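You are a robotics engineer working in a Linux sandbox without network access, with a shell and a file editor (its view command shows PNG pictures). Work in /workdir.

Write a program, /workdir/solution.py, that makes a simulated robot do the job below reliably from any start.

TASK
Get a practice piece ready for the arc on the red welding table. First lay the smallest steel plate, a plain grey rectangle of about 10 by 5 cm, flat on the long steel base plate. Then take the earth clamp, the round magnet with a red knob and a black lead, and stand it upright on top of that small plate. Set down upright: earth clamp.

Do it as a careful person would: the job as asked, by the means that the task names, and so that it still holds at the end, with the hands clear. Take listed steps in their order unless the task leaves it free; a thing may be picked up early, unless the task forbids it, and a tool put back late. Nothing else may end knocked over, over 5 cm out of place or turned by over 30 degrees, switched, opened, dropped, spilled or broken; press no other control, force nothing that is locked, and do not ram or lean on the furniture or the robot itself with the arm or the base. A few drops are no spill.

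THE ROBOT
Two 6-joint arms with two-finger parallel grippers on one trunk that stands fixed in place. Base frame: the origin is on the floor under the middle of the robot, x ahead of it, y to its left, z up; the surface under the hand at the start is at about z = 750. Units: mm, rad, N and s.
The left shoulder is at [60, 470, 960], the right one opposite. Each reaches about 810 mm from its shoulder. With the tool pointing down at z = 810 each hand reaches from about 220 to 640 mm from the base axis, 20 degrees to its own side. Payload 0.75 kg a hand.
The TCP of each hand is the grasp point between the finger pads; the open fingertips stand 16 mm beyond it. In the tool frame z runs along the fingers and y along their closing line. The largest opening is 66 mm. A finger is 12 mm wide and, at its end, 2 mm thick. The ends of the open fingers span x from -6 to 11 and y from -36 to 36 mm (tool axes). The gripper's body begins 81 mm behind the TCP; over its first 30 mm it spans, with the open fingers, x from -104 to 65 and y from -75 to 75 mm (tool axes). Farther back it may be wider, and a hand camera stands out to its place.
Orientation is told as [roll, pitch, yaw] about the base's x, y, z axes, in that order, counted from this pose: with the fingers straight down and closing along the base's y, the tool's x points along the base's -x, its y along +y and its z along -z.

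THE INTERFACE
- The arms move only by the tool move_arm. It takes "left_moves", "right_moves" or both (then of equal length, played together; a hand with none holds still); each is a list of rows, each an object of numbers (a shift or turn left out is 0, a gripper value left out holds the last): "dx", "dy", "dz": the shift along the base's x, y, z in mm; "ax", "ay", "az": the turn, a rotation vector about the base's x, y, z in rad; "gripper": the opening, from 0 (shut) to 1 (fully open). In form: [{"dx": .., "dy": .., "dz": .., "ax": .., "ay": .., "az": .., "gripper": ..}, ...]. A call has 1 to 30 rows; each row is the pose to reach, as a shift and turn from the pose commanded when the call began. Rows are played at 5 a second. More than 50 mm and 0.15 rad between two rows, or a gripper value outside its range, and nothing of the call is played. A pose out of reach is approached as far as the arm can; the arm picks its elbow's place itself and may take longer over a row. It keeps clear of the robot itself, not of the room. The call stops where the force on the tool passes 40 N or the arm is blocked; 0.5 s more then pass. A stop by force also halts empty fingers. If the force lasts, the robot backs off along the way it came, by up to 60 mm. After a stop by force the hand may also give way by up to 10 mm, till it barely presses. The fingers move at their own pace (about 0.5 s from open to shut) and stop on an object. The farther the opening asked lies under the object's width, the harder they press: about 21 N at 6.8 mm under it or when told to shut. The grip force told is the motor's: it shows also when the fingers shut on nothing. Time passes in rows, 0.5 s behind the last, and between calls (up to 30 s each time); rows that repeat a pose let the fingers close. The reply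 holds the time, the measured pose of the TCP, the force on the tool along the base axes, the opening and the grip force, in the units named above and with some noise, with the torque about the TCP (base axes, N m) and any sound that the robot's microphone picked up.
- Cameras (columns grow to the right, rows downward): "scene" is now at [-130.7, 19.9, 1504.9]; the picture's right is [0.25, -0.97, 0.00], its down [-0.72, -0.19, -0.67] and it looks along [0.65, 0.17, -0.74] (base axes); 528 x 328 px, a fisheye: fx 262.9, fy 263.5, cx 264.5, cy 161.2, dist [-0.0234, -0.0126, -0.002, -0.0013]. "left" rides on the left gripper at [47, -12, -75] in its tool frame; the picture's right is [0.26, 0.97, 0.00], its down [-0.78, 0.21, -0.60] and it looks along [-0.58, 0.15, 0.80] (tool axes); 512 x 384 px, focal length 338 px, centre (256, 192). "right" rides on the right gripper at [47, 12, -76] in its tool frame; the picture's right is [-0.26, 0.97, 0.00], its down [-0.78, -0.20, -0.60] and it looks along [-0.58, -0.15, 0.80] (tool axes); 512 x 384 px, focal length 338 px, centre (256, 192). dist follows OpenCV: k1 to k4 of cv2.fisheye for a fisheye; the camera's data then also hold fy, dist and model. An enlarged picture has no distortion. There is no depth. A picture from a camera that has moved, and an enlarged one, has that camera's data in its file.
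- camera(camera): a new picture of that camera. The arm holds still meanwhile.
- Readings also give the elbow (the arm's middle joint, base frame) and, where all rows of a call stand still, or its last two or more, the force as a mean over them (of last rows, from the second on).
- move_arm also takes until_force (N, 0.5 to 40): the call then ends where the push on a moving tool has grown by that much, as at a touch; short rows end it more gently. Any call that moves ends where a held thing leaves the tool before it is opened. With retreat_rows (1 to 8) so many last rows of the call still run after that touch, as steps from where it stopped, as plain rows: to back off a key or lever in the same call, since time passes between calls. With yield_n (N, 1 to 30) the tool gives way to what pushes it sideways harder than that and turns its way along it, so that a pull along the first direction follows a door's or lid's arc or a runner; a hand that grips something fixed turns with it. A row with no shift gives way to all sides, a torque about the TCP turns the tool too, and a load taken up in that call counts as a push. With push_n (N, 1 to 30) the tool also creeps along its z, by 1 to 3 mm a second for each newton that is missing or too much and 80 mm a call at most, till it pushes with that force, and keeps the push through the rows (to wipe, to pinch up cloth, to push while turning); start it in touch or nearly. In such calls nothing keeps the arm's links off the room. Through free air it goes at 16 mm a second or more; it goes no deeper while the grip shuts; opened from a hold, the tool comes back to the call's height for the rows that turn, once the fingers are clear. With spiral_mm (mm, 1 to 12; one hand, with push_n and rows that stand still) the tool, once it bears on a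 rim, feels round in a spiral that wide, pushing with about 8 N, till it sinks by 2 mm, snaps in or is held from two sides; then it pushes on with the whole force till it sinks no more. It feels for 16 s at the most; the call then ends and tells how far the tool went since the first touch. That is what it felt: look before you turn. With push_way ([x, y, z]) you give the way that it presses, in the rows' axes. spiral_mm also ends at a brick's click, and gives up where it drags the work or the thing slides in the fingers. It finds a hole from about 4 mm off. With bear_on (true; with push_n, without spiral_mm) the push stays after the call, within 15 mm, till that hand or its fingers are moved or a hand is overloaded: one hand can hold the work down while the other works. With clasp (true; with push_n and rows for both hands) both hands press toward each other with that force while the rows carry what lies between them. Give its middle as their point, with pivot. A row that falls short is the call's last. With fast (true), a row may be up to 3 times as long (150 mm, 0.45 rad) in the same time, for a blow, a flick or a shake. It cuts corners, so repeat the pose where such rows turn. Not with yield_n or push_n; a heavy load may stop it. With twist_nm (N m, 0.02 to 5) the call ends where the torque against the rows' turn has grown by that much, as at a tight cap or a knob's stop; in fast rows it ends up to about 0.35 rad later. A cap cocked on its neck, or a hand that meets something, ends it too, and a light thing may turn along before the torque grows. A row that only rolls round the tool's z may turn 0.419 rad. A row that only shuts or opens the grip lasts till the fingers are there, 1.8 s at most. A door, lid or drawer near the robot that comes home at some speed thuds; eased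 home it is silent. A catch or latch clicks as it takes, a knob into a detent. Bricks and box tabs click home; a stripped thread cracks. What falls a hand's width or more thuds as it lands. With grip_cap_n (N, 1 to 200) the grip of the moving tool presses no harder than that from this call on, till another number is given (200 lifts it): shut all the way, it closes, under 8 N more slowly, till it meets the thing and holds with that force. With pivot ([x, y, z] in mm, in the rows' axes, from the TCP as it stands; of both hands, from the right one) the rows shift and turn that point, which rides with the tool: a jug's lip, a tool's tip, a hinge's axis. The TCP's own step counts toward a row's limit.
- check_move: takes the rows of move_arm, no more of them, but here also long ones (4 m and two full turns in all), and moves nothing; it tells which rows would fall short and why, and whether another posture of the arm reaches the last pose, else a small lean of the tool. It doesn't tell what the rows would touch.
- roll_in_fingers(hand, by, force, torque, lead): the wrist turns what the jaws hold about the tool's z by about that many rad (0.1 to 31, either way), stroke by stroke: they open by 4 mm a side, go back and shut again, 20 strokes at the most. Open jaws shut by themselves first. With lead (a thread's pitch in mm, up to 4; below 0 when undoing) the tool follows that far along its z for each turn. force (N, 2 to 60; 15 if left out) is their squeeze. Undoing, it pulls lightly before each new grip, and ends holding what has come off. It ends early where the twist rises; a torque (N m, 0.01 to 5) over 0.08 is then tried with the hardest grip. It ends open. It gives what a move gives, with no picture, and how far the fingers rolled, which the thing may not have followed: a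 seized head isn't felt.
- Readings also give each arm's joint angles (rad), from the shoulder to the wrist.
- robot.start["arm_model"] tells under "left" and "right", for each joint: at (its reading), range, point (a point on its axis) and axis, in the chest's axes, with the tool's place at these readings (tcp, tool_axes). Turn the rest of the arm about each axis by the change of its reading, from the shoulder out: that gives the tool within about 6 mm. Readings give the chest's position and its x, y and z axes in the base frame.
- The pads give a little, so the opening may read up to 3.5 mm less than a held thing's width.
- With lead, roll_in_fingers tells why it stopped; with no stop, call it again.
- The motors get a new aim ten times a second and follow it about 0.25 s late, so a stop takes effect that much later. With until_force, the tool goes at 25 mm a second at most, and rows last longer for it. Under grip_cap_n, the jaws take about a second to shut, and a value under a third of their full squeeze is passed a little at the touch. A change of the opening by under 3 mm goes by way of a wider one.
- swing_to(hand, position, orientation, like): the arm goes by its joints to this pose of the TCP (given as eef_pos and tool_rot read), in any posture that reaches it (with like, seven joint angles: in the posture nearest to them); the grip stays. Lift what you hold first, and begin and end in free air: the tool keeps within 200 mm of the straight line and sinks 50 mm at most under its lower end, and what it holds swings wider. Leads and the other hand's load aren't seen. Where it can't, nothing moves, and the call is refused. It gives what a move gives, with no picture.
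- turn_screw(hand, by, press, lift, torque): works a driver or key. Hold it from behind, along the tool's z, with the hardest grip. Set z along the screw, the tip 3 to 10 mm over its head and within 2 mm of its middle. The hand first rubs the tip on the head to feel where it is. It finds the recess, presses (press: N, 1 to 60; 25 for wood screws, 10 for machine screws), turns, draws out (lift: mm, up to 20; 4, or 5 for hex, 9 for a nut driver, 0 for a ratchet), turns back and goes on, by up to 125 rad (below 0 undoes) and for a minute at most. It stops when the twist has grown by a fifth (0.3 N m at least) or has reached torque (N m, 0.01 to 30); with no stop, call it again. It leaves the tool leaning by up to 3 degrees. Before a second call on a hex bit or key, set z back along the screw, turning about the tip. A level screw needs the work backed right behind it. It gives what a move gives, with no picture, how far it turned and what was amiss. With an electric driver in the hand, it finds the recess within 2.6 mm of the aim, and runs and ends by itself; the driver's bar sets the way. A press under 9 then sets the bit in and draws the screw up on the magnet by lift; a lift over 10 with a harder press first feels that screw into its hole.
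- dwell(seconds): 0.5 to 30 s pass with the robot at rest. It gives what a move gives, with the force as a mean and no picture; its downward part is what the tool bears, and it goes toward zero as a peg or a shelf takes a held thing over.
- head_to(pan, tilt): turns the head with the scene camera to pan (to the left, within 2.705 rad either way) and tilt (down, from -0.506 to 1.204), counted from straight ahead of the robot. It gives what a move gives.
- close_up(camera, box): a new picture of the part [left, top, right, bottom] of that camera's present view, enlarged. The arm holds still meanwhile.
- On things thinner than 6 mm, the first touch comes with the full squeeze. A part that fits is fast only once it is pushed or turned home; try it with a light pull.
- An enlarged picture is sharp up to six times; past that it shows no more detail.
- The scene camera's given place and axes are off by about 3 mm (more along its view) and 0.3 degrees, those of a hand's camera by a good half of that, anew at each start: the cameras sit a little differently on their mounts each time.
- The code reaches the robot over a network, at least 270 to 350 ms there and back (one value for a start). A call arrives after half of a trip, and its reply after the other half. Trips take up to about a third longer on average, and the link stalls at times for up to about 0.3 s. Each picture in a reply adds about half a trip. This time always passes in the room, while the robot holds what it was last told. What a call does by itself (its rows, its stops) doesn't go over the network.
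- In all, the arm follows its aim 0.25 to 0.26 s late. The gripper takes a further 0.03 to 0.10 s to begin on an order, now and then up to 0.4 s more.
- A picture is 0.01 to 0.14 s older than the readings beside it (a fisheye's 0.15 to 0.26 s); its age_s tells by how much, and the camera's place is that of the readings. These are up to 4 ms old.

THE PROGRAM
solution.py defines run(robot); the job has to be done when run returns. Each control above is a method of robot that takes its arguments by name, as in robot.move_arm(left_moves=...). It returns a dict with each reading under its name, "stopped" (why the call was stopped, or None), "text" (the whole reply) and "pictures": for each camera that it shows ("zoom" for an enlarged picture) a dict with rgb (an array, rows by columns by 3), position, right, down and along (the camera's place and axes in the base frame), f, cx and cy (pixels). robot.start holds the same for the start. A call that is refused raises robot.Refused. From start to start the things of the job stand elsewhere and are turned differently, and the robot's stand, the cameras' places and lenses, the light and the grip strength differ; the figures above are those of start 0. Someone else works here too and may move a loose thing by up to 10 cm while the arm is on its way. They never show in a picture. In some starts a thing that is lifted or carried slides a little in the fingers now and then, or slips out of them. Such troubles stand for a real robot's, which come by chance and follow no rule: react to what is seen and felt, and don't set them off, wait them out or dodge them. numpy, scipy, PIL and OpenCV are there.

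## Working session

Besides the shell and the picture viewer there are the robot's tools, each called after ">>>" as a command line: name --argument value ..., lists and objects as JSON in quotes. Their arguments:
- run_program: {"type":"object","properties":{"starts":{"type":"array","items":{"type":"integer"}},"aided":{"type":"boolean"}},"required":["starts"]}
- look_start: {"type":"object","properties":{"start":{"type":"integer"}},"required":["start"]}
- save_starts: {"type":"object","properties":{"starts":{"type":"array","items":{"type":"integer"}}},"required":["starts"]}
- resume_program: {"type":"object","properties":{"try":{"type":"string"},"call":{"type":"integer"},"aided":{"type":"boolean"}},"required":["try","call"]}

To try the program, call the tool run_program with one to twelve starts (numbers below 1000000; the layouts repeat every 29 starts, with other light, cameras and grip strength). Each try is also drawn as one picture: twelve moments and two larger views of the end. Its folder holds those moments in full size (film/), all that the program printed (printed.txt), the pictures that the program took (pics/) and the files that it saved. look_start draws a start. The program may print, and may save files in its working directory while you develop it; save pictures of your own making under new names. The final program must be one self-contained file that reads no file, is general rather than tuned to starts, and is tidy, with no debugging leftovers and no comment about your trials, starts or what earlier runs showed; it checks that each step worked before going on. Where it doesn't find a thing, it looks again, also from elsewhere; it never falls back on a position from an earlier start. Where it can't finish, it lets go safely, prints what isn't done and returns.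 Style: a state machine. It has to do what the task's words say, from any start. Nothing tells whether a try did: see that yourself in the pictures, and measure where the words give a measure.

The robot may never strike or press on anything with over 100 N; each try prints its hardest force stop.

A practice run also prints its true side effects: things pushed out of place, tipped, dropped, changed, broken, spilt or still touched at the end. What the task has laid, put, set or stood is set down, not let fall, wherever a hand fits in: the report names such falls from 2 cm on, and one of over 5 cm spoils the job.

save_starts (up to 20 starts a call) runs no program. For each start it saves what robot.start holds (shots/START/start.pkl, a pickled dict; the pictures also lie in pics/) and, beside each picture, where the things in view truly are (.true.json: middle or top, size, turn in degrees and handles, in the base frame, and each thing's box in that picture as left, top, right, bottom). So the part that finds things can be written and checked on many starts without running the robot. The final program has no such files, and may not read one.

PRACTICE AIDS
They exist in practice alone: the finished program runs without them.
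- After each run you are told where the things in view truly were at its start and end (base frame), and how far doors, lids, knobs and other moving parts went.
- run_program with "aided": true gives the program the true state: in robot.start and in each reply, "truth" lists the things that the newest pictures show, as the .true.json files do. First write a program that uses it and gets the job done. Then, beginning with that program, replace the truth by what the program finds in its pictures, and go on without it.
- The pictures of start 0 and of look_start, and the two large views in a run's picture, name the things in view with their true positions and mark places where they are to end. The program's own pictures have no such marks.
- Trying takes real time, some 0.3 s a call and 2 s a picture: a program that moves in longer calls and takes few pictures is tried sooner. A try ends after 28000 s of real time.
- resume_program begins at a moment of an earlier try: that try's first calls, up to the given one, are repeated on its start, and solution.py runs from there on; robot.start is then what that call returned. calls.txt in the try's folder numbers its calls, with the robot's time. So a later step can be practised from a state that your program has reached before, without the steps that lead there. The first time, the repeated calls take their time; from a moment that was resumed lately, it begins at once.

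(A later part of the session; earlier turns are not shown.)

>>> run_program --starts '[1,4,5,9,11,16,17,18]' --aided true

```text
start 1: the program ran to its end; ended at 51 s after 30 calls; force stops 0; side effects: none; picture: runs/005_start1/film.png
truly, at the start (base frame, mm): steel coupon middle [341.0, 145.0, 753.0], turned 88.0 degrees; steel base plate middle [567.0, 9.0, 754.0], turned -90.0 degrees; magnetic earth clamp middle [359.0, 9.0, 808.0], turned -90.0 degrees; gas nozzle middle [523.0, 321.0, 762.0], turned -40.0 degrees; sanding block middle [351.0, 0.0, 765.0], turned -90.0 degrees; thin test plate middle [602.0, -98.0, 769.0], turned -95.0 degrees; thick test plate middle [598.0, -103.0, 762.0], turned -87.0 degrees; welded test plate middle [618.0, -105.0, 774.0], turned -52.0 degrees; torch trigger middle [696.0, 351.0, 766.0], slid to -0.0 (shut 0.0, open 5.0); welding torch middle [676.0, 340.0, 765.0], turned -40.0 degrees
truly, at the end (base frame, mm): steel coupon middle [341.0, 145.0, 753.0], turned 88.0 degrees; steel base plate middle [567.0, 9.0, 754.0], turned -90.0 degrees; magnetic earth clamp middle [359.0, 9.0, 808.0], turned -90.0 degrees; sanding block middle [351.0, 0.0, 765.0], turned -90.0 degrees; thick test plate middle [598.0, -103.0, 762.0], turned -87.0 degrees; thin test plate middle [602.0, -98.0, 769.0], turned -95.0 degrees; welded test plate middle [618.0, -105.0, 774.0], turned -52.0 degrees
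truly, parts that move: torch trigger slides from 0 (shut) to 5 (open) mm: -0 at the start, -0 to -0 on the way, -0 at the end
26, 0.012, -1.74] F [3.9, -2.8, 2.9] w 66.0 0.0  
#13 t=22.3 left n=2 {} [339.9, 188.4, 858.4] [-0.03, 0.016, -1.742] F [-3.4, 4.3, 0.0] w 66.0 0.1  
#14 camera {'camera': 'left'} [('coupon', [341.0, 145.0, 753.0], 88.0, 0), (' clamp', [359.0, 9.0, 808.0], -90.0, 1)]
  reg [0.1 0.1 0.1] [ 0.7 -1.2 -0.6] cc 0.47 off [ 0.4  0.   0.3 -0.3 -1.6  8.3] sd [0.4 0.3 0.5]
#15 t=25.4 left n=4 {} [339.6, 152.5, 803.7] [-0.023, 0.02, -1.739] F [-8.5, 13.2, 5.0] w 66.0 0.3  
#16 t=26.7 left n=2 {} [340.7, 149.3, 801.7] [-0.014, 0.01, -1.74] F [-10.2, 11.8, 3.6] w 66.0 0.0  
#17 camera {'camera': 'left'} [('coupon', [341.0, 145.0, 753.0], 88.0, 0), (' clamp', [359.0, 9.0, 808.0], -90.0, 1)]
  reg [0. 0. 0.] [ 0.5  0.  -0.4] cc 0.43 off [ 0.3  0.1  0.2 -0.3 -1.6  8.3] sd [0.5 0.5 0.7]
#18 t=29.8 left n=6 {} [336.1, 147.7, 903.0] [-0.047, 0.033, -1.742] F [0.3, 1.7, -9.8] w 66.0 0.1  
#19 t=33.9 left n=16 {} [350.6, 14.0, 947.6] [0.065, -0.004, -0.145] F [-15.3, 26.9, -7.1] w 66.0 0.0  
#20 camera {'camera': 'left'} [('coupon', [341.0, 145.0, 753.0], 88.0, 0), (' clamp', [359.0, 9.0, 808.0], -90.0, 1)]
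  reg [-0.1 -0.1 -0.2] [-1.8  1.1  1. ] cc 0.67 off [ 0.4 -0.6  1.4 -0.3 -2.2  8.2] sd [0.2 0.3 0.4]
#21 t=37.8 left n=4 {} [322.3, 11.0, 867.9] [0.049, 0.035, -0.127] F [15.9, -25.9, -0.2] w 66.0 0.0  
#22 t=39.5 left n=4 {} [320.8, 11.3, 885.1] [0.018, 0.021, -0.136] F [7.9, -15.0, -4.8] w 66.0 0.0  
#23 t=40.8 left n=2 {} [321.6, 12.2, 888.2] [0.012, 0.018, -0.136] F [13.7, -25.9, -0.5] w 66.0 0.0  
#24 t=42.1 left n=2 {} [323.4, 13.1, 888.3] [0.009, 0.015, -0.136] F [8.8, -18.5, -1.0] w 66.0 0.1  
#25 camera {'camera': 'left'} [('coupon', [341.0, 145.0, 753.0], 88.0, 0), (' clamp', [359.0, 9.0, 808.0], -90.0, 1)]
  reg [ 0.  -0.1  0. ] [ 0.7 -0.5 -0.4] cc 0.54 off [ 0.4 -0.5  1.2 -0.4 -2.2  8.2] sd [0.3 0.4 0.5]
#26 t=46.2 left n=8 {} [346.0, 11.9, 848.8] [-0.007, 0.002, -0.136] F [-5.7, 9.7, 3.7] w 66.0 0.0  
#27 t=48.0 left n=4 {} [345.9, 12.6, 827.9] [0.014, 0.023, -0.131] F [-8.9, 13.3, 3.1] w 66.0 0.0  
#28 t=49.3 left n=2 {} [347.6, 12.7, 828.7] [0.019, 0.023, -0.129] F [-10.0, 15.2, 1.1] w 66.0 0.1  
#29 camera {'camera': 'left'} [('coupon', [341.0, 145.0, 753.0], 88.0, 0), (' clamp', [359.0, 9.0, 808.0], -90.0, 1)]
  reg [-0.  -0.  -0.1] [ 0.8  0.3 -1. ] cc 0.47 off [ 0.3 -0.4  1.2 -0.4 -2.3  8. ] sd [0.7 0.8 1.1]
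#30 close_up {'camera': 'scene', 'box': [246, 160, 293, 199]} [('coupon', [341.0, 145.0, 753.0], 88.0, 0), (' clamp', [359.0, 9.0, 808.0], -90.0, 1)]

start 4: the program ran to its end; ended at 50 s after 30 calls; force stops 0; side effects: none; picture: runs/005_start4/film.png
truly, at the start (base frame, mm): steel coupon middle [399.0, 148.0, 753.0], turned 178.0 degrees; steel base plate middle [567.0, -41.0, 754.0], turned -90.0 degrees; magnetic earth clamp middle [359.0, -41.0, 808.0], turned -90.0 degrees; sanding block middle [351.0, -50.0, 765.0], turned -90.0 degrees; gas nozzle middle [523.0, 271.0, 762.0], turned -40.0 degrees; thin test plate middle [602.0, -148.0, 769.0], turned -95.0 degrees; thick test plate middle [598.0, -153.0, 762.0], turned -87.0 degrees; welded test plate middle [618.0, -155.0, 774.0], turned -52.0 degrees; torch trigger middle [696.0, 301.0, 766.0], slid to -0.0 (shut 0.0, open 5.0); welding torch middle [676.0, 290.0, 765.0], turned -40.0 degrees
truly, at the end (base frame, mm): steel coupon middle [399.0, 148.0, 753.0], turned 178.0 degrees; steel base plate middle [567.0, -41.0, 754.0], turned -90.0 degrees; magnetic earth clamp middle [359.0, -41.0, 808.0], turned -90.0 degrees; sanding block middle [351.0, -50.0, 765.0], turned -90.0 degrees; thick test plate middle [598.0, -153.0, 762.0], turned -87.0 degrees; thin test plate middle [602.0, -148.0, 769.0], turned -95.0 degrees; welded test plate middle [618.0, -155.0, 774.0], turned -52.0 degrees; gas nozzle middle [523.0, 271.0, 762.0], turned -40.0 degrees
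truly, parts that move: torch trigger slides from 0 (shut) to 5 (open) mm: -0 at the start, -0 to -0 on the way, -0 at the end
0] w 65.9 0.1  
#13 t=20.5 left n=2 {} [366.5, 144.0, 854.5] [0.047, -0.03, -0.052] F [-5.2, 5.0, 0.7] w 65.9 0.1  
#14 camera {'camera': 'left'} [('coupon', [399.0, 148.0, 753.0], 178.0, 0), (' clamp', [359.0, -41.0, 808.0], -90.0, 1)]
  reg [0. 0. 0.] [-0.4 -2.2 -0.9] cc 0.74 off [-0.8 -1.9  2.6  3.6 -0.9 -1.5] sd [0.3 0.3 0.5]
#15 t=23.7 left n=4 {} [407.1, 144.5, 797.7] [0.035, -0.037, -0.052] F [-13.5, 11.6, 1.3] w 65.9 0.1  
#16 t=24.9 left n=2 {} [407.9, 144.0, 796.4] [0.036, -0.031, -0.061] F [-13.3, 12.2, 2.5] w 65.9 0.1  
#17 camera {'camera': 'left'} [('coupon', [399.0, 148.0, 753.0], 178.0, 0), (' clamp', [359.0, -41.0, 808.0], -90.0, 1)]
  reg [-0.   0.1 -0. ] [-0.5  1.2 -1.3] cc 0.7 off [-0.9 -1.9  3.   3.6 -1.2 -1.7] sd [0.5 0.4 0.8]
#18 t=28.1 left n=6 {} [409.8, 146.2, 900.8] [0.076, -0.007, -0.042] F [-1.7, 1.8, -8.9] w 65.9 0.0  
#19 t=31.0 left n=10 {} [347.2, 484.5, 1023.6] [0.03, -0.021, 0.003] F [10.7, 0.1, 1.0] w 65.9 0.0  
#20 t=34.5 right n=13 {} [347.4, -45.0, 928.0] [-0.009, -0.007, 0.0] F [-11.0, -18.5, -3.6] w 66.0 0.0  
#21 camera {'camera': 'right'} [('coupon', [399.0, 148.0, 753.0], 178.0, 0), (' clamp', [359.0, -41.0, 808.0], -90.0, 1)]
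  reg [-0.7 -1.7  4.6] [-4.8  7.8  2.7] cc 0.61 off [ 1.6  0.4 -1.2 -1.8  0.4 -2.7] sd [0.3 0.3 0.4]
#22 t=38.6 right n=4 {} [325.8, -47.1, 880.5] [-0.003, 0.028, -0.082] F [6.3, 8.2, 3.8] w 66.0 0.0  
#23 t=39.9 right n=2 {} [324.6, -49.0, 876.4] [-0.007, 0.031, -0.086] F [8.5, 13.1, 0.4] w 66.0 0.0  
#24 t=41.1 right n=2 {} [324.2, -49.4, 875.9] [-0.004, 0.04, -0.087] F [8.4, 13.3, -3.2] w 66.0 0.1  
#25 t=42.4 right n=2 {} [325.4, -49.2, 882.3] [0.011, 0.034, -0.087] F [10.8, 17.2, -2.5] w 66.0 0.0  
#26 camera {'camera': 'right'} [('coupon', [399.0, 148.0, 753.0], 178.0, 0), (' clamp', [359.0, -41.0, 808.0], -90.0, 1)]
  reg [ 0. -0. -0.] [ 0.1 -0.8  0.3] cc 0.49 off [ 1.6  0.2 -1.  -1.8  0.2 -2.8] sd [0.3 0.4 0.5]
#27 t=46.5 right n=8 {} [349.3, -49.2, 842.8] [0.033, 0.016, -0.085] F [-7.3, -9.8, 2.7] w 66.0 0.1  
#28 t=48.2 right n=4 {} [351.2, -48.6, 825.3] [0.007, 0.025, -0.089] F [-10.4, -14.3, 0.6] w 66.0 0.0  
#29 camera {'camera': 'right'} [('coupon', [399.0, 148.0, 753.0], 178.0, 0), (' clamp', [359.0, -41.0, 808.0], -90.0, 1)]
  reg [ 0.   0.1 -0.1] [-0.3 -0.1  0.4] cc 0.48 off [ 1.6  0.2 -0.9 -1.7  0.3 -2.7] sd [0.6 0.7 0.8]
#30 close_up {'camera': 'scene', 'box': [263, 160, 309, 199]} [('coupon', [399.0, 148.0, 753.0], 178.0, 0), (' clamp', [359.0, -41.0, 808.0], -90.0, 1)]

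start 5: the program ran to its end; ended at 40 s after 26 calls; force stops 0; side effects: none; picture: runs/005_start5/film.png
truly, at the start (base frame, mm): steel coupon middle [292.0, 289.0, 753.0], turned -68.0 degrees; steel base plate middle [467.0, 59.0, 754.0], turned -90.0 degrees; magnetic earth clamp middle [259.0, 59.0, 808.0], turned -90.0 degrees; sanding block middle [251.0, 50.0, 765.0], turned -90.0 degrees; thin test plate middle [502.0, -48.0, 769.0], turned -95.0 degrees; thick test plate middle [498.0, -53.0, 762.0], turned -87.0 degrees; welded test plate middle [518.0, -55.0, 774.0], turned -52.0 degrees; gas nozzle middle [423.0, 371.0, 762.0], turned -40.0 degrees; torch trigger middle [596.0, 401.0, 766.0], slid to -0.0 (shut 0.0, open 5.0); welding torch middle [576.0, 390.0, 765.0], turned -40.0 degrees
truly, at the end (base frame, mm): steel coupon middle [292.0, 289.0, 753.0], turned -68.0 degrees; steel base plate middle [467.0, 59.0, 754.0], turned -90.0 degrees; magnetic earth clamp middle [259.0, 59.0, 808.0], turned -90.0 degrees; sanding block middle [251.0, 50.0, 765.0], turned -90.0 degrees; thin test plate middle [502.0, -48.0, 769.0], turned -95.0 degrees; thick test plate middle [498.0, -53.0, 762.0], turned -87.0 degrees; welded test plate middle [518.0, -55.0, 774.0], turned -52.0 degrees; gas nozzle middle [423.0, 371.0, 762.0], turned -40.0 degrees; tacked steel tee middle [650.0, -400.0, 778.0], turned -90.0 degrees
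truly, parts that move: torch trigger slides from 0 (shut) to 5 (open) mm: -0 at the start, -0 to -0 on the way, -0 at the end
 clamp', [259.0, 59.0, 808.0], -90.0, 1)]
  reg [-2.1  1.4  3.7] [-2.  -6.2 -0.9] cc 0.72 off [-0.5  0.3 -0.1  2.8 -0.4  1.8] sd [0.2 0.3 0.4]
#10 t=15.6 left n=8 {} [281.8, 327.3, 865.4] [0.022, 0.004, -1.261] F [1.1, -2.3, 7.0] w 66.1 0.0  
#11 t=16.8 left n=2 {} [278.9, 332.3, 861.0] [0.026, 0.024, -1.261] F [1.2, -0.9, 6.2] w 66.1 0.1  
#12 camera {'camera': 'left'} [('coupon', [292.0, 289.0, 753.0], -68.0, 0), (' clamp', [259.0, 59.0, 808.0], -90.0, 1)]
  reg [ 0.   0.1 -0.1] [-0.7 -0.5 -0.3] cc 0.61 off [-0.4  0.4 -0.1  2.9 -0.4  1.9] sd [0.4 0.4 0.6]
#13 t=19.7 left n=4 {} [289.5, 296.1, 799.0] [0.019, 0.033, -1.267] F [-7.0, 7.4, 3.7] w 66.1 0.0  
#14 t=20.9 left n=2 {} [292.7, 293.0, 800.4] [0.019, 0.021, -1.267] F [-7.3, 4.1, 3.4] w 66.1 0.0  
#15 t=22.2 left n=2 {} [293.7, 292.4, 800.7] [0.021, 0.017, -1.269] F [-5.6, 2.1, 1.0] w 66.1 0.0  
#16 camera {'camera': 'left'} [('coupon', [292.0, 289.0, 753.0], -68.0, 0), (' clamp', [259.0, 59.0, 808.0], -90.0, 1)]
  reg [-0.1  0.  -0. ] [ 0.2 -1.2  0.5] cc 0.67 off [-0.3  0.4 -0.3  3.1 -0.2  1.8] sd [0.5 0.5 0.7]
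#17 t=25.2 left n=6 {} [296.0, 296.2, 914.1] [0.037, 0.038, -1.248] F [-0.4, 0.0, -10.0] w 66.1 0.1  
#18 t=28.5 left n=12 {} [256.9, 63.7, 937.6] [0.057, -0.065, -0.054] F [-7.5, 15.9, -3.1] w 66.1 0.1  
#19 camera {'camera': 'left'} [('coupon', [292.0, 289.0, 753.0], -68.0, 0), (' clamp', [259.0, 59.0, 808.0], -90.0, 1)]
  reg [-0.2 -0.5  0.3] [4.8 1.8 2.2] cc 0.65 off [-0.8  0.1 -0.3  2.7 -0.3  1.6] sd [0.2 0.3 0.4]
#20 t=32.1 left n=4 {} [222.5, 60.7, 889.0] [0.02, -0.044, -0.063] F [0.8, -3.0, 5.9] w 66.1 0.1  
#21 t=33.3 left n=2 {} [221.0, 61.1, 884.8] [0.023, -0.035, -0.063] F [-0.4, -2.2, 5.4] w 66.1 0.1  
#22 t=34.6 left n=2 {} [222.3, 62.7, 883.6] [0.026, -0.033, -0.063] F [1.1, -4.1, 5.3] w 66.1 0.1  
#23 camera {'camera': 'left'} [('coupon', [292.0, 289.0, 753.0], -68.0, 0), (' clamp', [259.0, 59.0, 808.0], -90.0, 1)]
  reg [ 0.  0. -0.] [ 0.  -0.3  0.2] cc 0.57 off [-0.8  0.2 -0.4  2.7 -0.2  1.6] sd [0.3 0.4 0.6]
#24 t=38.5 left n=8 {} [246.9, 62.6, 829.0] [0.024, -0.032, -0.061] F [-0.1, -1.0, 6.6] w 66.1 0.0  
#25 camera {'camera': 'left'} [('coupon', [292.0, 289.0, 753.0], -68.0, 0), (' clamp', [259.0, 59.0, 808.0], -90.0, 1)]
  reg [ 0.   0.1 -0.2] [-0.8 -0.5  0.4] cc 0.48 off [-0.7  0.2 -0.5  2.8 -0.1  1.5] sd [0.6 0.8 1. ]
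#26 close_up {'camera': 'scene', 'box': [226, 185, 277, 229]} [('coupon', [292.0, 289.0, 753.0], -68.0, 0), (' clamp', [259.0, 59.0, 808.0], -90.0, 1)]

start 9: the program ran to its end; ended at 58 s after 34 calls; force stops 0; side effects: none; picture: runs/005_start9/film.png
truly, at the start (base frame, mm): steel coupon middle [360.0, 94.0, 753.0], turned 58.0 degrees; steel base plate middle [517.0, -41.0, 754.0], turned -90.0 degrees; magnetic earth clamp middle [309.0, -41.0, 808.0], turned -90.0 degrees; gas nozzle middle [473.0, 271.0, 762.0], turned -40.0 degrees; sanding block middle [301.0, -50.0, 765.0], turned -90.0 degrees; thin test plate middle [552.0, -148.0, 769.0], turned -95.0 degrees; thick test plate middle [548.0, -153.0, 762.0], turned -87.0 degrees; welded test plate middle [568.0, -155.0, 774.0], turned -52.0 degrees; torch trigger middle [646.0, 301.0, 766.0], slid to -0.0 (shut 0.0, open 5.0); welding torch middle [626.0, 290.0, 765.0], turned -40.0 degrees
truly, at the end (base frame, mm): steel coupon middle [360.0, 94.0, 753.0], turned 58.0 degrees; steel base plate middle [517.0, -41.0, 754.0], turned -90.0 degrees; magnetic earth clamp middle [309.0, -41.0, 808.0], turned -90.0 degrees; sanding block middle [301.0, -50.0, 765.0], turned -90.0 degrees; thin test plate middle [552.0, -148.0, 769.0], turned -95.0 degrees; thick test plate middle [548.0, -153.0, 762.0], turned -87.0 degrees; welded test plate middle [568.0, -155.0, 774.0], turned -52.0 degrees; gas nozzle middle [473.0, 271.0, 762.0], turned -40.0 degrees; welding torch middle [626.0, 290.0, 765.0], turned -40.0 degrees
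truly, parts that move: torch trigger slides from 0 (shut) to 5 (open) mm: -0 at the start, -0 to -0 on the way, -0 at the end
] sd [0.5 0.3 0.6]
#15 t=25.3 left n=4 {} [364.6, 98.0, 805.7] [0.005, 0.045, -2.206] F [-7.9, 11.0, 4.2] w 65.7 0.0  
#16 t=26.8 left n=3 {} [365.6, 94.5, 796.6] [-0.003, 0.045, -2.206] F [-8.4, 11.0, 3.3] w 65.7 0.0  
#17 t=28.0 left n=2 {} [365.1, 94.3, 796.4] [-0.005, 0.044, -2.213] F [-5.5, 7.8, 2.7] w 65.7 0.1  
#18 t=29.2 left n=2 {} [364.1, 95.5, 796.1] [-0.014, 0.045, -2.213] F [-2.9, 4.1, 1.8] w 65.7 0.0  
#19 camera {'camera': 'left'} [('coupon', [360.0, 94.0, 753.0], 58.0, 0), (' clamp', [309.0, -41.0, 808.0], -90.0, 1)]
  reg failed 0.3125092
#20 t=32.2 left n=6 {} [363.4, 98.0, 897.6] [-0.051, 0.07, -2.192] F [0.8, 0.0, -7.2] w 65.7 0.0  
#21 t=37.2 left n=21 {} [333.2, 481.1, 1017.0] [0.098, 0.047, -0.072] F [1.9, -0.8, -6.3] w 65.7 0.0  
#22 t=40.7 right n=13 {} [298.3, -44.6, 929.3] [-0.012, -0.01, -0.002] F [-7.8, -15.8, -3.0] w 65.9 0.1  
#23 camera {'camera': 'right'} [('coupon', [360.0, 94.0, 753.0], 58.0, 0), (' clamp', [309.0, -41.0, 808.0], -90.0, 1)]
  reg [-3.6 -0.7  5.4] [  7.8 -10.7  -3.3] cc 0.57 off [-0.4  0.9 -0.8 -2.6  2.5 -5.3] sd [0.3 0.3 0.5]
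#24 t=44.9 right n=4 {} [262.4, -29.9, 885.4] [0.047, 0.016, -0.096] F [4.7, 8.5, 3.3] w 65.9 0.1  
#25 t=46.1 right n=2 {} [260.8, -29.9, 885.4] [0.049, 0.026, -0.103] F [2.7, 8.6, -0.4] w 65.9 0.1  
#26 t=47.3 right n=2 {} [262.6, -31.4, 885.6] [0.045, 0.026, -0.107] F [2.6, 6.6, -3.6] w 65.9 0.1  
#27 t=48.6 right n=2 {} [264.2, -32.0, 886.7] [0.052, 0.028, -0.106] F [9.9, 17.1, -2.2] w 65.9 0.0  
#28 camera {'camera': 'right'} [('coupon', [360.0, 94.0, 753.0], 58.0, 0), (' clamp', [309.0, -41.0, 808.0], -90.0, 1)]
  reg [-0.   0.2 -0. ] [-0.2  0.3  0.8] cc 0.54 off [-0.4  1.  -1.  -2.3  2.8 -5.4] sd [0.3 0.5 0.5]
#29 t=52.5 right n=8 {} [287.7, -29.5, 848.0] [0.09, 0.007, -0.103] F [-1.4, -1.9, 4.5] w 65.9 0.1  
#30 t=54.1 right n=4 {} [289.6, -32.1, 830.1] [0.058, 0.014, -0.103] F [-7.8, -14.6, 1.1] w 65.9 0.2  
#31 t=55.4 right n=2 {} [290.0, -32.1, 830.7] [0.056, 0.014, -0.103] F [-7.7, -14.4, 0.1] w 65.9 0.1  
#32 t=56.6 right n=2 {} [290.3, -29.7, 832.6] [0.054, 0.014, -0.112] F [-0.6, -1.7, 4.1] w 65.9 0.2  
#33 camera {'camera': 'right'} [('coupon', [360.0, 94.0, 753.0], 58.0, 0), (' clamp', [309.0, -41.0, 808.0], -90.0, 1)]
  reg [-0.  -0.1  0.2] [-0.5  0.8  0.3] cc 0.51 off [-0.3  1.  -1.2 -2.5  2.8 -5.4] sd [0.5 0.7 0.7]
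#34 close_up {'camera': 'scene', 'box': [262, 172, 310, 213]} [('coupon', [360.0, 94.0, 753.0], 58.0, 0), (' clamp', [309.0, -41.0, 808.0], -90.0, 1)]

start 11: the program ran to its end; ended at 46 s after 28 calls; force stops 0; side effects: none; picture: runs/005_start11/film.png
truly, at the start (base frame, mm): steel coupon middle [243.0, 280.0, 753.0], turned 60.0 degrees; steel base plate middle [467.0, 9.0, 754.0], turned -90.0 degrees; magnetic earth clamp middle [259.0, 9.0, 808.0], turned -90.0 degrees; sanding block middle [251.0, 0.0, 765.0], turned -90.0 degrees; gas nozzle middle [423.0, 321.0, 762.0], turned -40.0 degrees; thin test plate middle [502.0, -98.0, 769.0], turned -95.0 degrees; thick test plate middle [498.0, -103.0, 762.0], turned -87.0 degrees; welded test plate middle [518.0, -105.0, 774.0], turned -52.0 degrees; torch trigger middle [596.0, 351.0, 766.0], slid to -0.0 (shut 0.0, open 5.0); welding torch middle [576.0, 340.0, 765.0], turned -40.0 degrees
truly, at the end (base frame, mm): steel coupon middle [243.0, 280.0, 753.0], turned 60.0 degrees; steel base plate middle [467.0, 9.0, 754.0], turned -90.0 degrees; magnetic earth clamp middle [259.0, 9.0, 808.0], turned -90.0 degrees; sanding block middle [251.0, 0.0, 765.0], turned -90.0 degrees; thick test plate middle [498.0, -103.0, 762.0], turned -87.0 degrees; thin test plate middle [502.0, -98.0, 769.0], turned -95.0 degrees; welded test plate middle [518.0, -105.0, 774.0], turned -52.0 degrees; tacked steel tee middle [650.0, -450.0, 778.0], turned -90.0 degrees
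truly, parts that move: torch trigger slides from 0 (shut) to 5 (open) mm: -0 at the start, -0 to -0 on the way, -0 at the end
9 -0.3 -1.5 -3.4  1.8] sd [0.2 0.2 0.3]
#10 t=16.6 left n=16 {} [255.6, 322.6, 863.4] [-0.051, -0.019, -2.08] F [1.8, -2.7, 5.1] w 66.1 0.1  
#11 camera {'camera': 'left'} [('coupon', [243.0, 280.0, 753.0], 60.0, 0), (' clamp', [259.0, 9.0, 808.0], -90.0, 1)]
  reg [-0.1  0.4 -0.2] [-3.3 -3.  -0.4] cc 0.36 off [ 2.2  1.  -0.3 -1.1 -3.2  2.1] sd [0.9 0.6 1.1]
#12 t=19.4 left n=4 {} [241.9, 293.4, 805.4] [-0.046, -0.003, -2.086] F [3.2, -1.0, 6.5] w 66.1 0.0  
#13 t=20.6 left n=2 {} [241.3, 292.6, 803.6] [-0.04, 0.0, -2.077] F [2.1, -2.0, 5.9] w 66.1 0.1  
#14 camera {'camera': 'left'} [('coupon', [243.0, 280.0, 753.0], 60.0, 0), (' clamp', [259.0, 9.0, 808.0], -90.0, 1)]
  reg failed 0.3458595
#15 t=23.5 left n=6 {} [234.9, 297.5, 914.6] [-0.073, 0.005, -2.077] F [-0.6, -1.7, -9.4] w 66.1 0.1  
#16 t=28.3 left n=20 {} [258.6, 24.4, 939.7] [0.071, 0.033, -0.002] F [-7.8, 18.4, -3.9] w 66.1 0.1  
#17 camera {'camera': 'left'} [('coupon', [243.0, 280.0, 753.0], 60.0, 0), (' clamp', [259.0, 9.0, 808.0], -90.0, 1)]
  reg [-0.3 -0.2  0.1] [12.8  3.3  5.8] cc 0.65 off [ 0.8  0.9 -1.3 -1.2 -2.5  0.8] sd [0.2 0.3 0.4]
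#18 t=31.9 left n=4 {} [219.6, 23.0, 881.6] [0.058, 0.038, 0.005] F [4.1, -11.1, 1.8] w 66.1 0.1  
#19 t=33.1 left n=2 {} [217.4, 24.9, 877.6] [0.052, 0.042, 0.012] F [7.4, -18.0, -2.2] w 66.1 0.1  
#20 t=34.6 left n=3 {} [217.0, 23.6, 883.7] [0.049, 0.042, 0.01] F [-0.7, 0.8, -8.3] w 66.1 0.1  
#21 t=35.8 left n=2 {} [217.8, 22.5, 887.2] [0.038, 0.038, 0.002] F [1.5, -7.2, -5.6] w 66.1 0.0  
#22 camera {'camera': 'left'} [('coupon', [243.0, 280.0, 753.0], 60.0, 0), (' clamp', [259.0, 9.0, 808.0], -90.0, 1)]
  reg [ 0. -0. -0.] [-0.2 -0.5 -0.8] cc 0.55 off [ 0.8  1.1 -1.4 -1.3 -2.5  0.9] sd [0.3 0.5 0.6]
#23 t=39.8 left n=8 {} [244.6, 19.0, 853.2] [-0.009, 0.017, 0.003] F [0.7, -2.8, 5.5] w 66.1 0.1  
#24 t=41.4 left n=4 {} [242.5, 26.3, 828.5] [0.043, 0.038, 0.009] F [-6.5, 13.2, 1.1] w 66.1 0.1  
#25 t=42.6 left n=2 {} [243.3, 24.7, 830.1] [0.045, 0.04, 0.011] F [-7.3, 17.3, 1.0] w 66.1 0.1  
#26 t=43.8 left n=2 {} [243.6, 22.9, 830.1] [0.038, 0.037, 0.01] F [2.4, -3.3, 1.9] w 66.1 0.0  
#27 camera {'camera': 'left'} [('coupon', [243.0, 280.0, 753.0], 60.0, 0), (' clamp', [259.0, 9.0, 808.0], -90.0, 1)]
  reg [ 0.   0.1 -0. ] [ 0.2 -0.  -0.4] cc 0.48 off [ 0.8  1.2 -1.5 -1.2 -2.5  0.8] sd [0.6 0.8 0.9]
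#28 close_up {'camera': 'scene', 'box': [243, 185, 293, 229]} [('coupon', [243.0, 280.0, 753.0], 60.0, 0), (' clamp', [259.0, 9.0, 808.0], -90.0, 1)]

start 16: the program ran to its end; ended at 50 s after 30 calls; force stops 0; side effects: none; picture: runs/005_start16/film.png
truly, at the start (base frame, mm): steel coupon middle [298.0, 113.0, 753.0], turned 76.0 degrees; steel base plate middle [567.0, -141.0, 754.0], turned -90.0 degrees; magnetic earth clamp middle [359.0, -141.0, 808.0], turned -90.0 degrees; sanding block middle [351.0, -150.0, 765.0], turned -90.0 degrees; gas nozzle middle [523.0, 171.0, 762.0], turned -40.0 degrees; thin test plate middle [602.0, -248.0, 769.0], turned -95.0 degrees; thick test plate middle [598.0, -253.0, 762.0], turned -87.0 degrees; welded test plate middle [618.0, -255.0, 774.0], turned -52.0 degrees; torch trigger middle [696.0, 201.0, 766.0], slid to -0.0 (shut 0.0, open 5.0); welding torch middle [676.0, 190.0, 765.0], turned -40.0 degrees
truly, at the end (base frame, mm): steel coupon middle [298.0, 113.0, 753.0], turned 76.0 degrees; steel base plate middle [567.0, -141.0, 754.0], turned -90.0 degrees; magnetic earth clamp middle [359.0, -141.0, 808.0], turned -90.0 degrees; sanding block middle [351.0, -150.0, 765.0], turned -90.0 degrees; thick test plate middle [598.0, -253.0, 762.0], turned -87.0 degrees; thin test plate middle [602.0, -248.0, 769.0], turned -95.0 degrees; welded test plate middle [618.0, -255.0, 774.0], turned -52.0 degrees; gas nozzle middle [523.0, 171.0, 762.0], turned -40.0 degrees
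truly, parts that move: torch trigger slides from 0 (shut) to 5 (open) mm: -0 at the start, -0 to -0 on the way, -0 at the end
left n=2 {} [319.1, 157.6, 857.7] [-0.028, 0.025, -1.798] F [4.0, -2.6, 4.4] w 66.1 0.2  
#13 t=21.4 left n=2 {} [318.5, 157.9, 856.7] [-0.03, 0.023, -1.792] F [5.1, -6.6, 1.7] w 66.1 0.1  
#14 camera {'camera': 'left'} [('coupon', [298.0, 113.0, 753.0], 76.0, 0), (' clamp', [359.0, -141.0, 808.0], -90.0, 1)]
  reg [ 0.  -0.2 -0. ] [ 0.7  1.7 -2.2] cc 0.55 off [ 1.5 -1.5  2.8 -0.1 -3.3  0.2] sd [0.4 0.3 0.5]
#15 t=24.1 left n=4 {} [306.1, 120.7, 802.7] [-0.03, 0.026, -1.79] F [-7.5, 12.7, 4.4] w 66.1 0.1  
#16 t=25.3 left n=2 {} [308.8, 115.8, 800.7] [-0.021, 0.017, -1.789] F [-7.1, 11.8, 3.7] w 66.1 0.0  
#17 camera {'camera': 'left'} [('coupon', [298.0, 113.0, 753.0], 76.0, 0), (' clamp', [359.0, -141.0, 808.0], -90.0, 1)]
  reg [ 0.   0.1 -0.1] [ 0.2 -0.7 -2. ] cc 0.6 off [ 1.5 -1.1  2.6 -0.1 -3.4  0.1] sd [0.5 0.6 0.8]
#18 t=28.2 left n=6 {} [308.7, 115.9, 908.1] [-0.045, 0.043, -1.79] F [0.2, 1.8, -9.1] w 66.1 0.2  
#19 t=32.6 left n=18 {} [331.3, 480.9, 1018.1] [0.03, 0.038, 0.015] F [0.1, -1.0, -9.5] w 66.1 0.1  
#20 t=35.4 right n=10 {} [344.5, -144.1, 930.5] [-0.008, -0.017, 0.007] F [-9.4, -11.8, -2.3] w 66.2 0.0  
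#21 camera {'camera': 'right'} [('coupon', [298.0, 113.0, 753.0], 76.0, 0), (' clamp', [359.0, -141.0, 808.0], -90.0, 1)]
  reg [-1.   1.5 -3. ] [-6.1 -3.9  2.3] cc 0.5 off [ 0.1 -0.3 -0.1  0.5  2.1  2.9] sd [0.3 0.4 0.6]
#22 t=39.4 right n=4 {} [327.9, -134.1, 886.0] [0.017, -0.028, 0.049] F [2.0, 0.4, 5.9] w 66.2 0.1  
#23 t=40.6 right n=2 {} [326.4, -136.2, 881.1] [0.016, -0.026, 0.056] F [3.5, 4.1, 4.2] w 66.2 0.1  
#24 t=41.9 right n=2 {} [325.6, -138.4, 878.8] [0.014, -0.021, 0.057] F [5.8, 6.5, 2.8] w 66.2 0.1  
#25 t=43.0 right n=2 {} [325.4, -138.8, 879.3] [0.012, -0.019, 0.051] F [-4.0, -6.1, -4.5] w 66.2 0.0  
#26 camera {'camera': 'right'} [('coupon', [298.0, 113.0, 753.0], 76.0, 0), (' clamp', [359.0, -141.0, 808.0], -90.0, 1)]
  reg failed 0.32086292
#27 t=46.8 right n=7 {} [350.4, -139.3, 832.7] [0.025, -0.031, 0.049] F [-8.5, -8.5, 4.6] w 66.2 0.0  
#28 t=48.0 right n=2 {} [352.6, -137.1, 825.9] [0.019, -0.028, 0.058] F [-8.8, -9.2, 4.4] w 66.2 0.2  
#29 camera {'camera': 'right'} [('coupon', [298.0, 113.0, 753.0], 76.0, 0), (' clamp', [359.0, -141.0, 808.0], -90.0, 1)]
  reg [ 0.   0.3 -0.4] [ 0.4 -0.1 -0.9] cc 0.37 off [-0.1 -0.  -0.2  0.8  2.2  3. ] sd [0.9 1.  1.3]
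#30 close_up {'camera': 'scene', 'box': [294, 162, 340, 200]} [('coupon', [298.0, 113.0, 753.0], 76.0, 0), (' clamp', [359.0, -141.0, 808.0], -90.0, 1)]

start 17: the program ran to its end; ended at 47 s after 31 calls; force stops 0; side effects: none; picture: runs/005_start17/film.png
truly, at the start (base frame, mm): steel coupon middle [239.0, 254.0, 753.0], turned 44.0 degrees; steel base plate middle [517.0, 9.0, 754.0], turned -90.0 degrees; magnetic earth clamp middle [309.0, 9.0, 808.0], turned -90.0 degrees; sanding block middle [301.0, 0.0, 765.0], turned -90.0 degrees; thin test plate middle [552.0, -98.0, 769.0], turned -95.0 degrees; thick test plate middle [548.0, -103.0, 762.0], turned -87.0 degrees; welded test plate middle [568.0, -105.0, 774.0], turned -52.0 degrees; gas nozzle middle [473.0, 321.0, 762.0], turned -40.0 degrees; torch trigger middle [646.0, 351.0, 766.0], slid to -0.0 (shut 0.0, open 5.0); welding torch middle [626.0, 340.0, 765.0], turned -40.0 degrees
truly, at the end (base frame, mm): steel coupon middle [239.0, 254.0, 753.0], turned 44.0 degrees; steel base plate middle [517.0, 9.0, 754.0], turned -90.0 degrees; magnetic earth clamp middle [309.0, 9.0, 808.0], turned -90.0 degrees; sanding block middle [301.0, 0.0, 765.0], turned -90.0 degrees; thin test plate middle [552.0, -98.0, 769.0], turned -95.0 degrees; thick test plate middle [548.0, -103.0, 762.0], turned -87.0 degrees; welded test plate middle [568.0, -105.0, 774.0], turned -52.0 degrees; tacked steel tee middle [700.0, -450.0, 778.0], turned -90.0 degrees
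truly, parts that move: torch trigger slides from 0 (shut) to 5 (open) mm: -0 at the start, -0 to -0 on the way, -0 at the end
58.0] [-0.002, 0.0, 0.755] F [5.4, -8.8, -5.1] w 66.0 0.1  
#14 camera {'camera': 'left'} [('coupon', [239.0, 254.0, 753.0], 44.0, 0), (' clamp', [309.0, 9.0, 808.0], -90.0, 1)]
  reg [ 0.  -0.   0.2] [ 3.7 -1.2  0.1] cc 0.57 off [ 1.3  0.7 -0.7  0.   0.5  1.7] sd [0.5 0.5 0.7]
#15 t=22.9 left n=4 {} [244.5, 256.0, 809.5] [-0.03, 0.005, 0.766] F [1.2, -3.6, 6.9] w 66.0 0.0  
#16 t=24.3 left n=3 {} [242.8, 258.4, 800.4] [-0.016, 0.005, 0.756] F [0.9, -2.2, 7.5] w 66.0 0.0  
#17 camera {'camera': 'left'} [('coupon', [239.0, 254.0, 753.0], 44.0, 0), (' clamp', [309.0, 9.0, 808.0], -90.0, 1)]
  reg [-0.1 -0.1  0.1] [-0.3  0.9  0.7] cc 0.63 off [ 1.2  0.4 -0.4 -0.1  0.5  1.8] sd [0.6 0.6 0.8]
#18 t=27.2 left n=6 {} [240.3, 264.0, 909.2] [0.031, -0.002, 0.761] F [1.0, 0.0, -11.2] w 66.0 0.0  
#19 t=29.9 left n=9 {} [309.2, 14.5, 935.7] [-0.03, 0.007, 0.001] F [-10.8, 22.1, -4.5] w 66.0 0.0  
#20 camera {'camera': 'left'} [('coupon', [239.0, 254.0, 753.0], 44.0, 0), (' clamp', [309.0, 9.0, 808.0], -90.0, 1)]
  reg [-0.   0.2 -0.6] [ 3.8 -0.7 -0.9] cc 0.65 off [ 0.8  1.1 -1.5  0.1  0.9  0.8] sd [0.2 0.3 0.5]
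#21 t=33.5 left n=4 {} [276.7, 12.0, 887.4] [-0.005, -0.008, -0.007] F [5.6, -6.9, 5.9] w 66.0 0.1  
#22 t=34.8 left n=2 {} [274.8, 13.9, 882.7] [-0.002, -0.002, -0.007] F [4.4, -11.7, 4.0] w 66.0 0.2  
#23 t=36.0 left n=2 {} [276.3, 15.0, 882.6] [-0.002, -0.002, -0.003] F [-1.4, 1.6, -2.2] w 66.0 0.0  
#24 t=37.2 left n=2 {} [276.8, 15.3, 882.7] [0.0, -0.004, 0.0] F [6.5, -13.7, -0.6] w 66.0 0.1  
#25 camera {'camera': 'left'} [('coupon', [239.0, 254.0, 753.0], 44.0, 0), (' clamp', [309.0, 9.0, 808.0], -90.0, 1)]
  reg [0.1 0.1 0.1] [0.1 0.4 0. ] cc 0.57 off [ 0.8  1.1 -1.5  0.2  1.1  0.9] sd [0.3 0.4 0.6]
#26 t=41.0 left n=7 {} [302.3, 12.0, 848.9] [-0.035, -0.023, 0.003] F [0.7, -3.4, 5.8] w 66.0 0.0  
#27 t=42.6 left n=4 {} [301.1, 15.5, 829.2] [-0.009, -0.005, -0.005] F [0.5, -1.4, 5.9] w 66.0 0.1  
#28 t=43.9 left n=2 {} [301.7, 16.1, 827.6] [-0.006, -0.007, 0.0] F [-7.3, 13.5, 1.2] w 66.0 0.0  
#29 t=45.1 left n=2 {} [302.0, 15.5, 829.1] [-0.006, -0.007, 0.002] F [-7.9, 14.5, 1.4] w 66.0 0.1  
#30 camera {'camera': 'left'} [('coupon', [239.0, 254.0, 753.0], 44.0, 0), (' clamp', [309.0, 9.0, 808.0], -90.0, 1)]
  reg [ 0.1  0.1 -0.1] [0.3 0.4 0.8] cc 0.53 off [ 0.7  1.  -1.6  0.2  1.3  0.7] sd [0.6 0.7 0.9]
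#31 close_up {'camera': 'scene', 'box': [245, 172, 293, 213]} [('coupon', [239.0, 254.0, 753.0], 44.0, 0), (' clamp', [309.0, 9.0, 808.0], -90.0, 1)]

start 18: the program ran to its end; ended at 45 s after 28 calls; force stops 0; side effects: none; picture: runs/005_start18/film.png
truly, at the start (base frame, mm): steel coupon middle [249.0, 314.0, 753.0], turned 106.0 degrees; steel base plate middle [467.0, 59.0, 754.0], turned -90.0 degrees; magnetic earth clamp middle [259.0, 59.0, 808.0], turned -90.0 degrees; sanding block middle [251.0, 50.0, 765.0], turned -90.0 degrees; gas nozzle middle [423.0, 371.0, 762.0], turned -40.0 degrees; torch trigger middle [596.0, 401.0, 766.0], slid to -0.0 (shut 0.0, open 5.0); thin test plate middle [502.0, -48.0, 769.0], turned -95.0 degrees; welding torch middle [576.0, 390.0, 765.0], turned -40.0 degrees; thick test plate middle [498.0, -53.0, 762.0], turned -87.0 degrees; welded test plate middle [518.0, -55.0, 774.0], turned -52.0 degrees
truly, at the end (base frame, mm): steel coupon middle [249.0, 314.0, 753.0], turned 106.0 degrees; steel base plate middle [467.0, 59.0, 754.0], turned -90.0 degrees; magnetic earth clamp middle [259.0, 59.0, 808.0], turned -90.0 degrees; sanding block middle [251.0, 50.0, 765.0], turned -90.0 degrees; thick test plate middle [498.0, -53.0, 762.0], turned -87.0 degrees; thin test plate middle [502.0, -48.0, 769.0], turned -95.0 degrees; welded test plate middle [518.0, -55.0, 774.0], turned -52.0 degrees; gas nozzle middle [423.0, 371.0, 762.0], turned -40.0 degrees; tacked steel tee middle [650.0, -400.0, 778.0], turned -90.0 degrees
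truly, parts that move: torch trigger slides from 0 (shut) to 5 (open) mm: -0 at the start, -0 to -0 on the way, -0 at the end
.333] F [1.0, -3.6, 6.7] w 66.2 0.1  
#11 t=18.1 left n=2 {} [247.3, 350.6, 855.2] [0.026, 0.026, -1.341] F [2.8, -3.6, 5.8] w 66.2 0.1  
#12 camera {'camera': 'left'} [('coupon', [249.0, 314.0, 753.0], 106.0, 0), (' clamp', [259.0, 59.0, 808.0], -90.0, 1)]
  reg [ 0.   0.  -0.1] [-0.5  1.6 -1.9] cc 0.55 off [-1.  -2.2  1.6  2.9  0.7 -0.5] sd [0.4 0.3 0.5]
#13 t=20.9 left n=4 {} [252.7, 313.0, 792.6] [0.017, 0.024, -1.349] F [-7.7, 7.1, 5.8] w 66.2 0.2  
#14 t=22.2 left n=2 {} [256.6, 308.4, 794.5] [0.024, 0.014, -1.342] F [-6.1, 7.4, 6.4] w 66.2 0.1  
#15 camera {'camera': 'left'} [('coupon', [249.0, 314.0, 753.0], 106.0, 0), (' clamp', [259.0, 59.0, 808.0], -90.0, 1)]
  reg [-0.1  0.1 -0.1] [-1.9 -2.1 -3.4] cc 0.6 off [-0.5 -1.5  1.7  3.3 -0.1 -0.4] sd [0.5 0.5 0.6]
#16 t=25.4 left n=6 {} [260.2, 313.4, 914.3] [0.024, 0.044, -1.327] F [0.6, -2.0, -11.1] w 66.2 0.0  
#17 t=28.8 left n=13 {} [258.8, 55.4, 931.1] [0.059, -0.066, -0.016] F [-7.1, 16.5, -1.8] w 66.2 0.0  
#18 camera {'camera': 'left'} [('coupon', [249.0, 314.0, 753.0], 106.0, 0), (' clamp', [259.0, 59.0, 808.0], -90.0, 1)]
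  reg [-0.2 -0.5  0.7] [-2.4 -2.   1.6] cc 0.63 off [ 0.  -1.6  1.6  2.9 -0.2  1. ] sd [0.2 0.3 0.4]
#19 t=32.7 left n=4 {} [232.6, 54.6, 884.5] [0.014, -0.052, -0.038] F [1.8, -3.2, 5.9] w 66.2 0.0  
#20 t=34.0 left n=2 {} [230.1, 55.2, 879.1] [0.019, -0.038, -0.037] F [-0.7, 2.3, 4.0] w 66.2 0.0  
#21 t=35.3 left n=2 {} [232.4, 56.2, 878.7] [0.021, -0.037, -0.036] F [0.3, -0.5, 3.0] w 66.2 0.0  
#22 camera {'camera': 'left'} [('coupon', [249.0, 314.0, 753.0], 106.0, 0), (' clamp', [259.0, 59.0, 808.0], -90.0, 1)]
  reg [-0.1 -0.  -0.2] [-0.6 -1.2 -0.4] cc 0.53 off [ 0.1 -1.5  1.5  2.9 -0.3  1. ] sd [0.3 0.4 0.6]
#23 t=39.3 left n=8 {} [256.8, 58.8, 825.3] [0.025, -0.042, -0.044] F [1.2, -3.4, 5.8] w 66.2 0.0  
#24 t=40.6 left n=2 {} [256.5, 60.5, 819.5] [0.033, -0.031, -0.045] F [-2.6, 4.2, 4.1] w 66.2 0.0  
#25 t=41.9 left n=2 {} [256.6, 60.5, 819.4] [0.033, -0.031, -0.045] F [-1.4, 3.5, 2.2] w 66.2 0.1  
#26 t=43.1 left n=2 {} [256.8, 60.0, 819.4] [0.032, -0.031, -0.045] F [-4.4, 9.3, -2.3] w 66.2 0.0  
#27 camera {'camera': 'left'} [('coupon', [249.0, 314.0, 753.0], 106.0, 0), (' clamp', [259.0, 59.0, 808.0], -90.0, 1)]
  reg [ 0.   0.1 -0.1] [-0.5  0.5 -0.9] cc 0.46 off [ 0.1 -1.5  1.6  3.  -0.4  0.8] sd [0.7 0.9 1. ]
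#28 close_up {'camera': 'scene', 'box': [226, 184, 277, 228]} [('coupon', [249.0, 314.0, 753.0], 106.0, 0), (' clamp', [259.0, 59.0, 808.0], -90.0, 1)]
```

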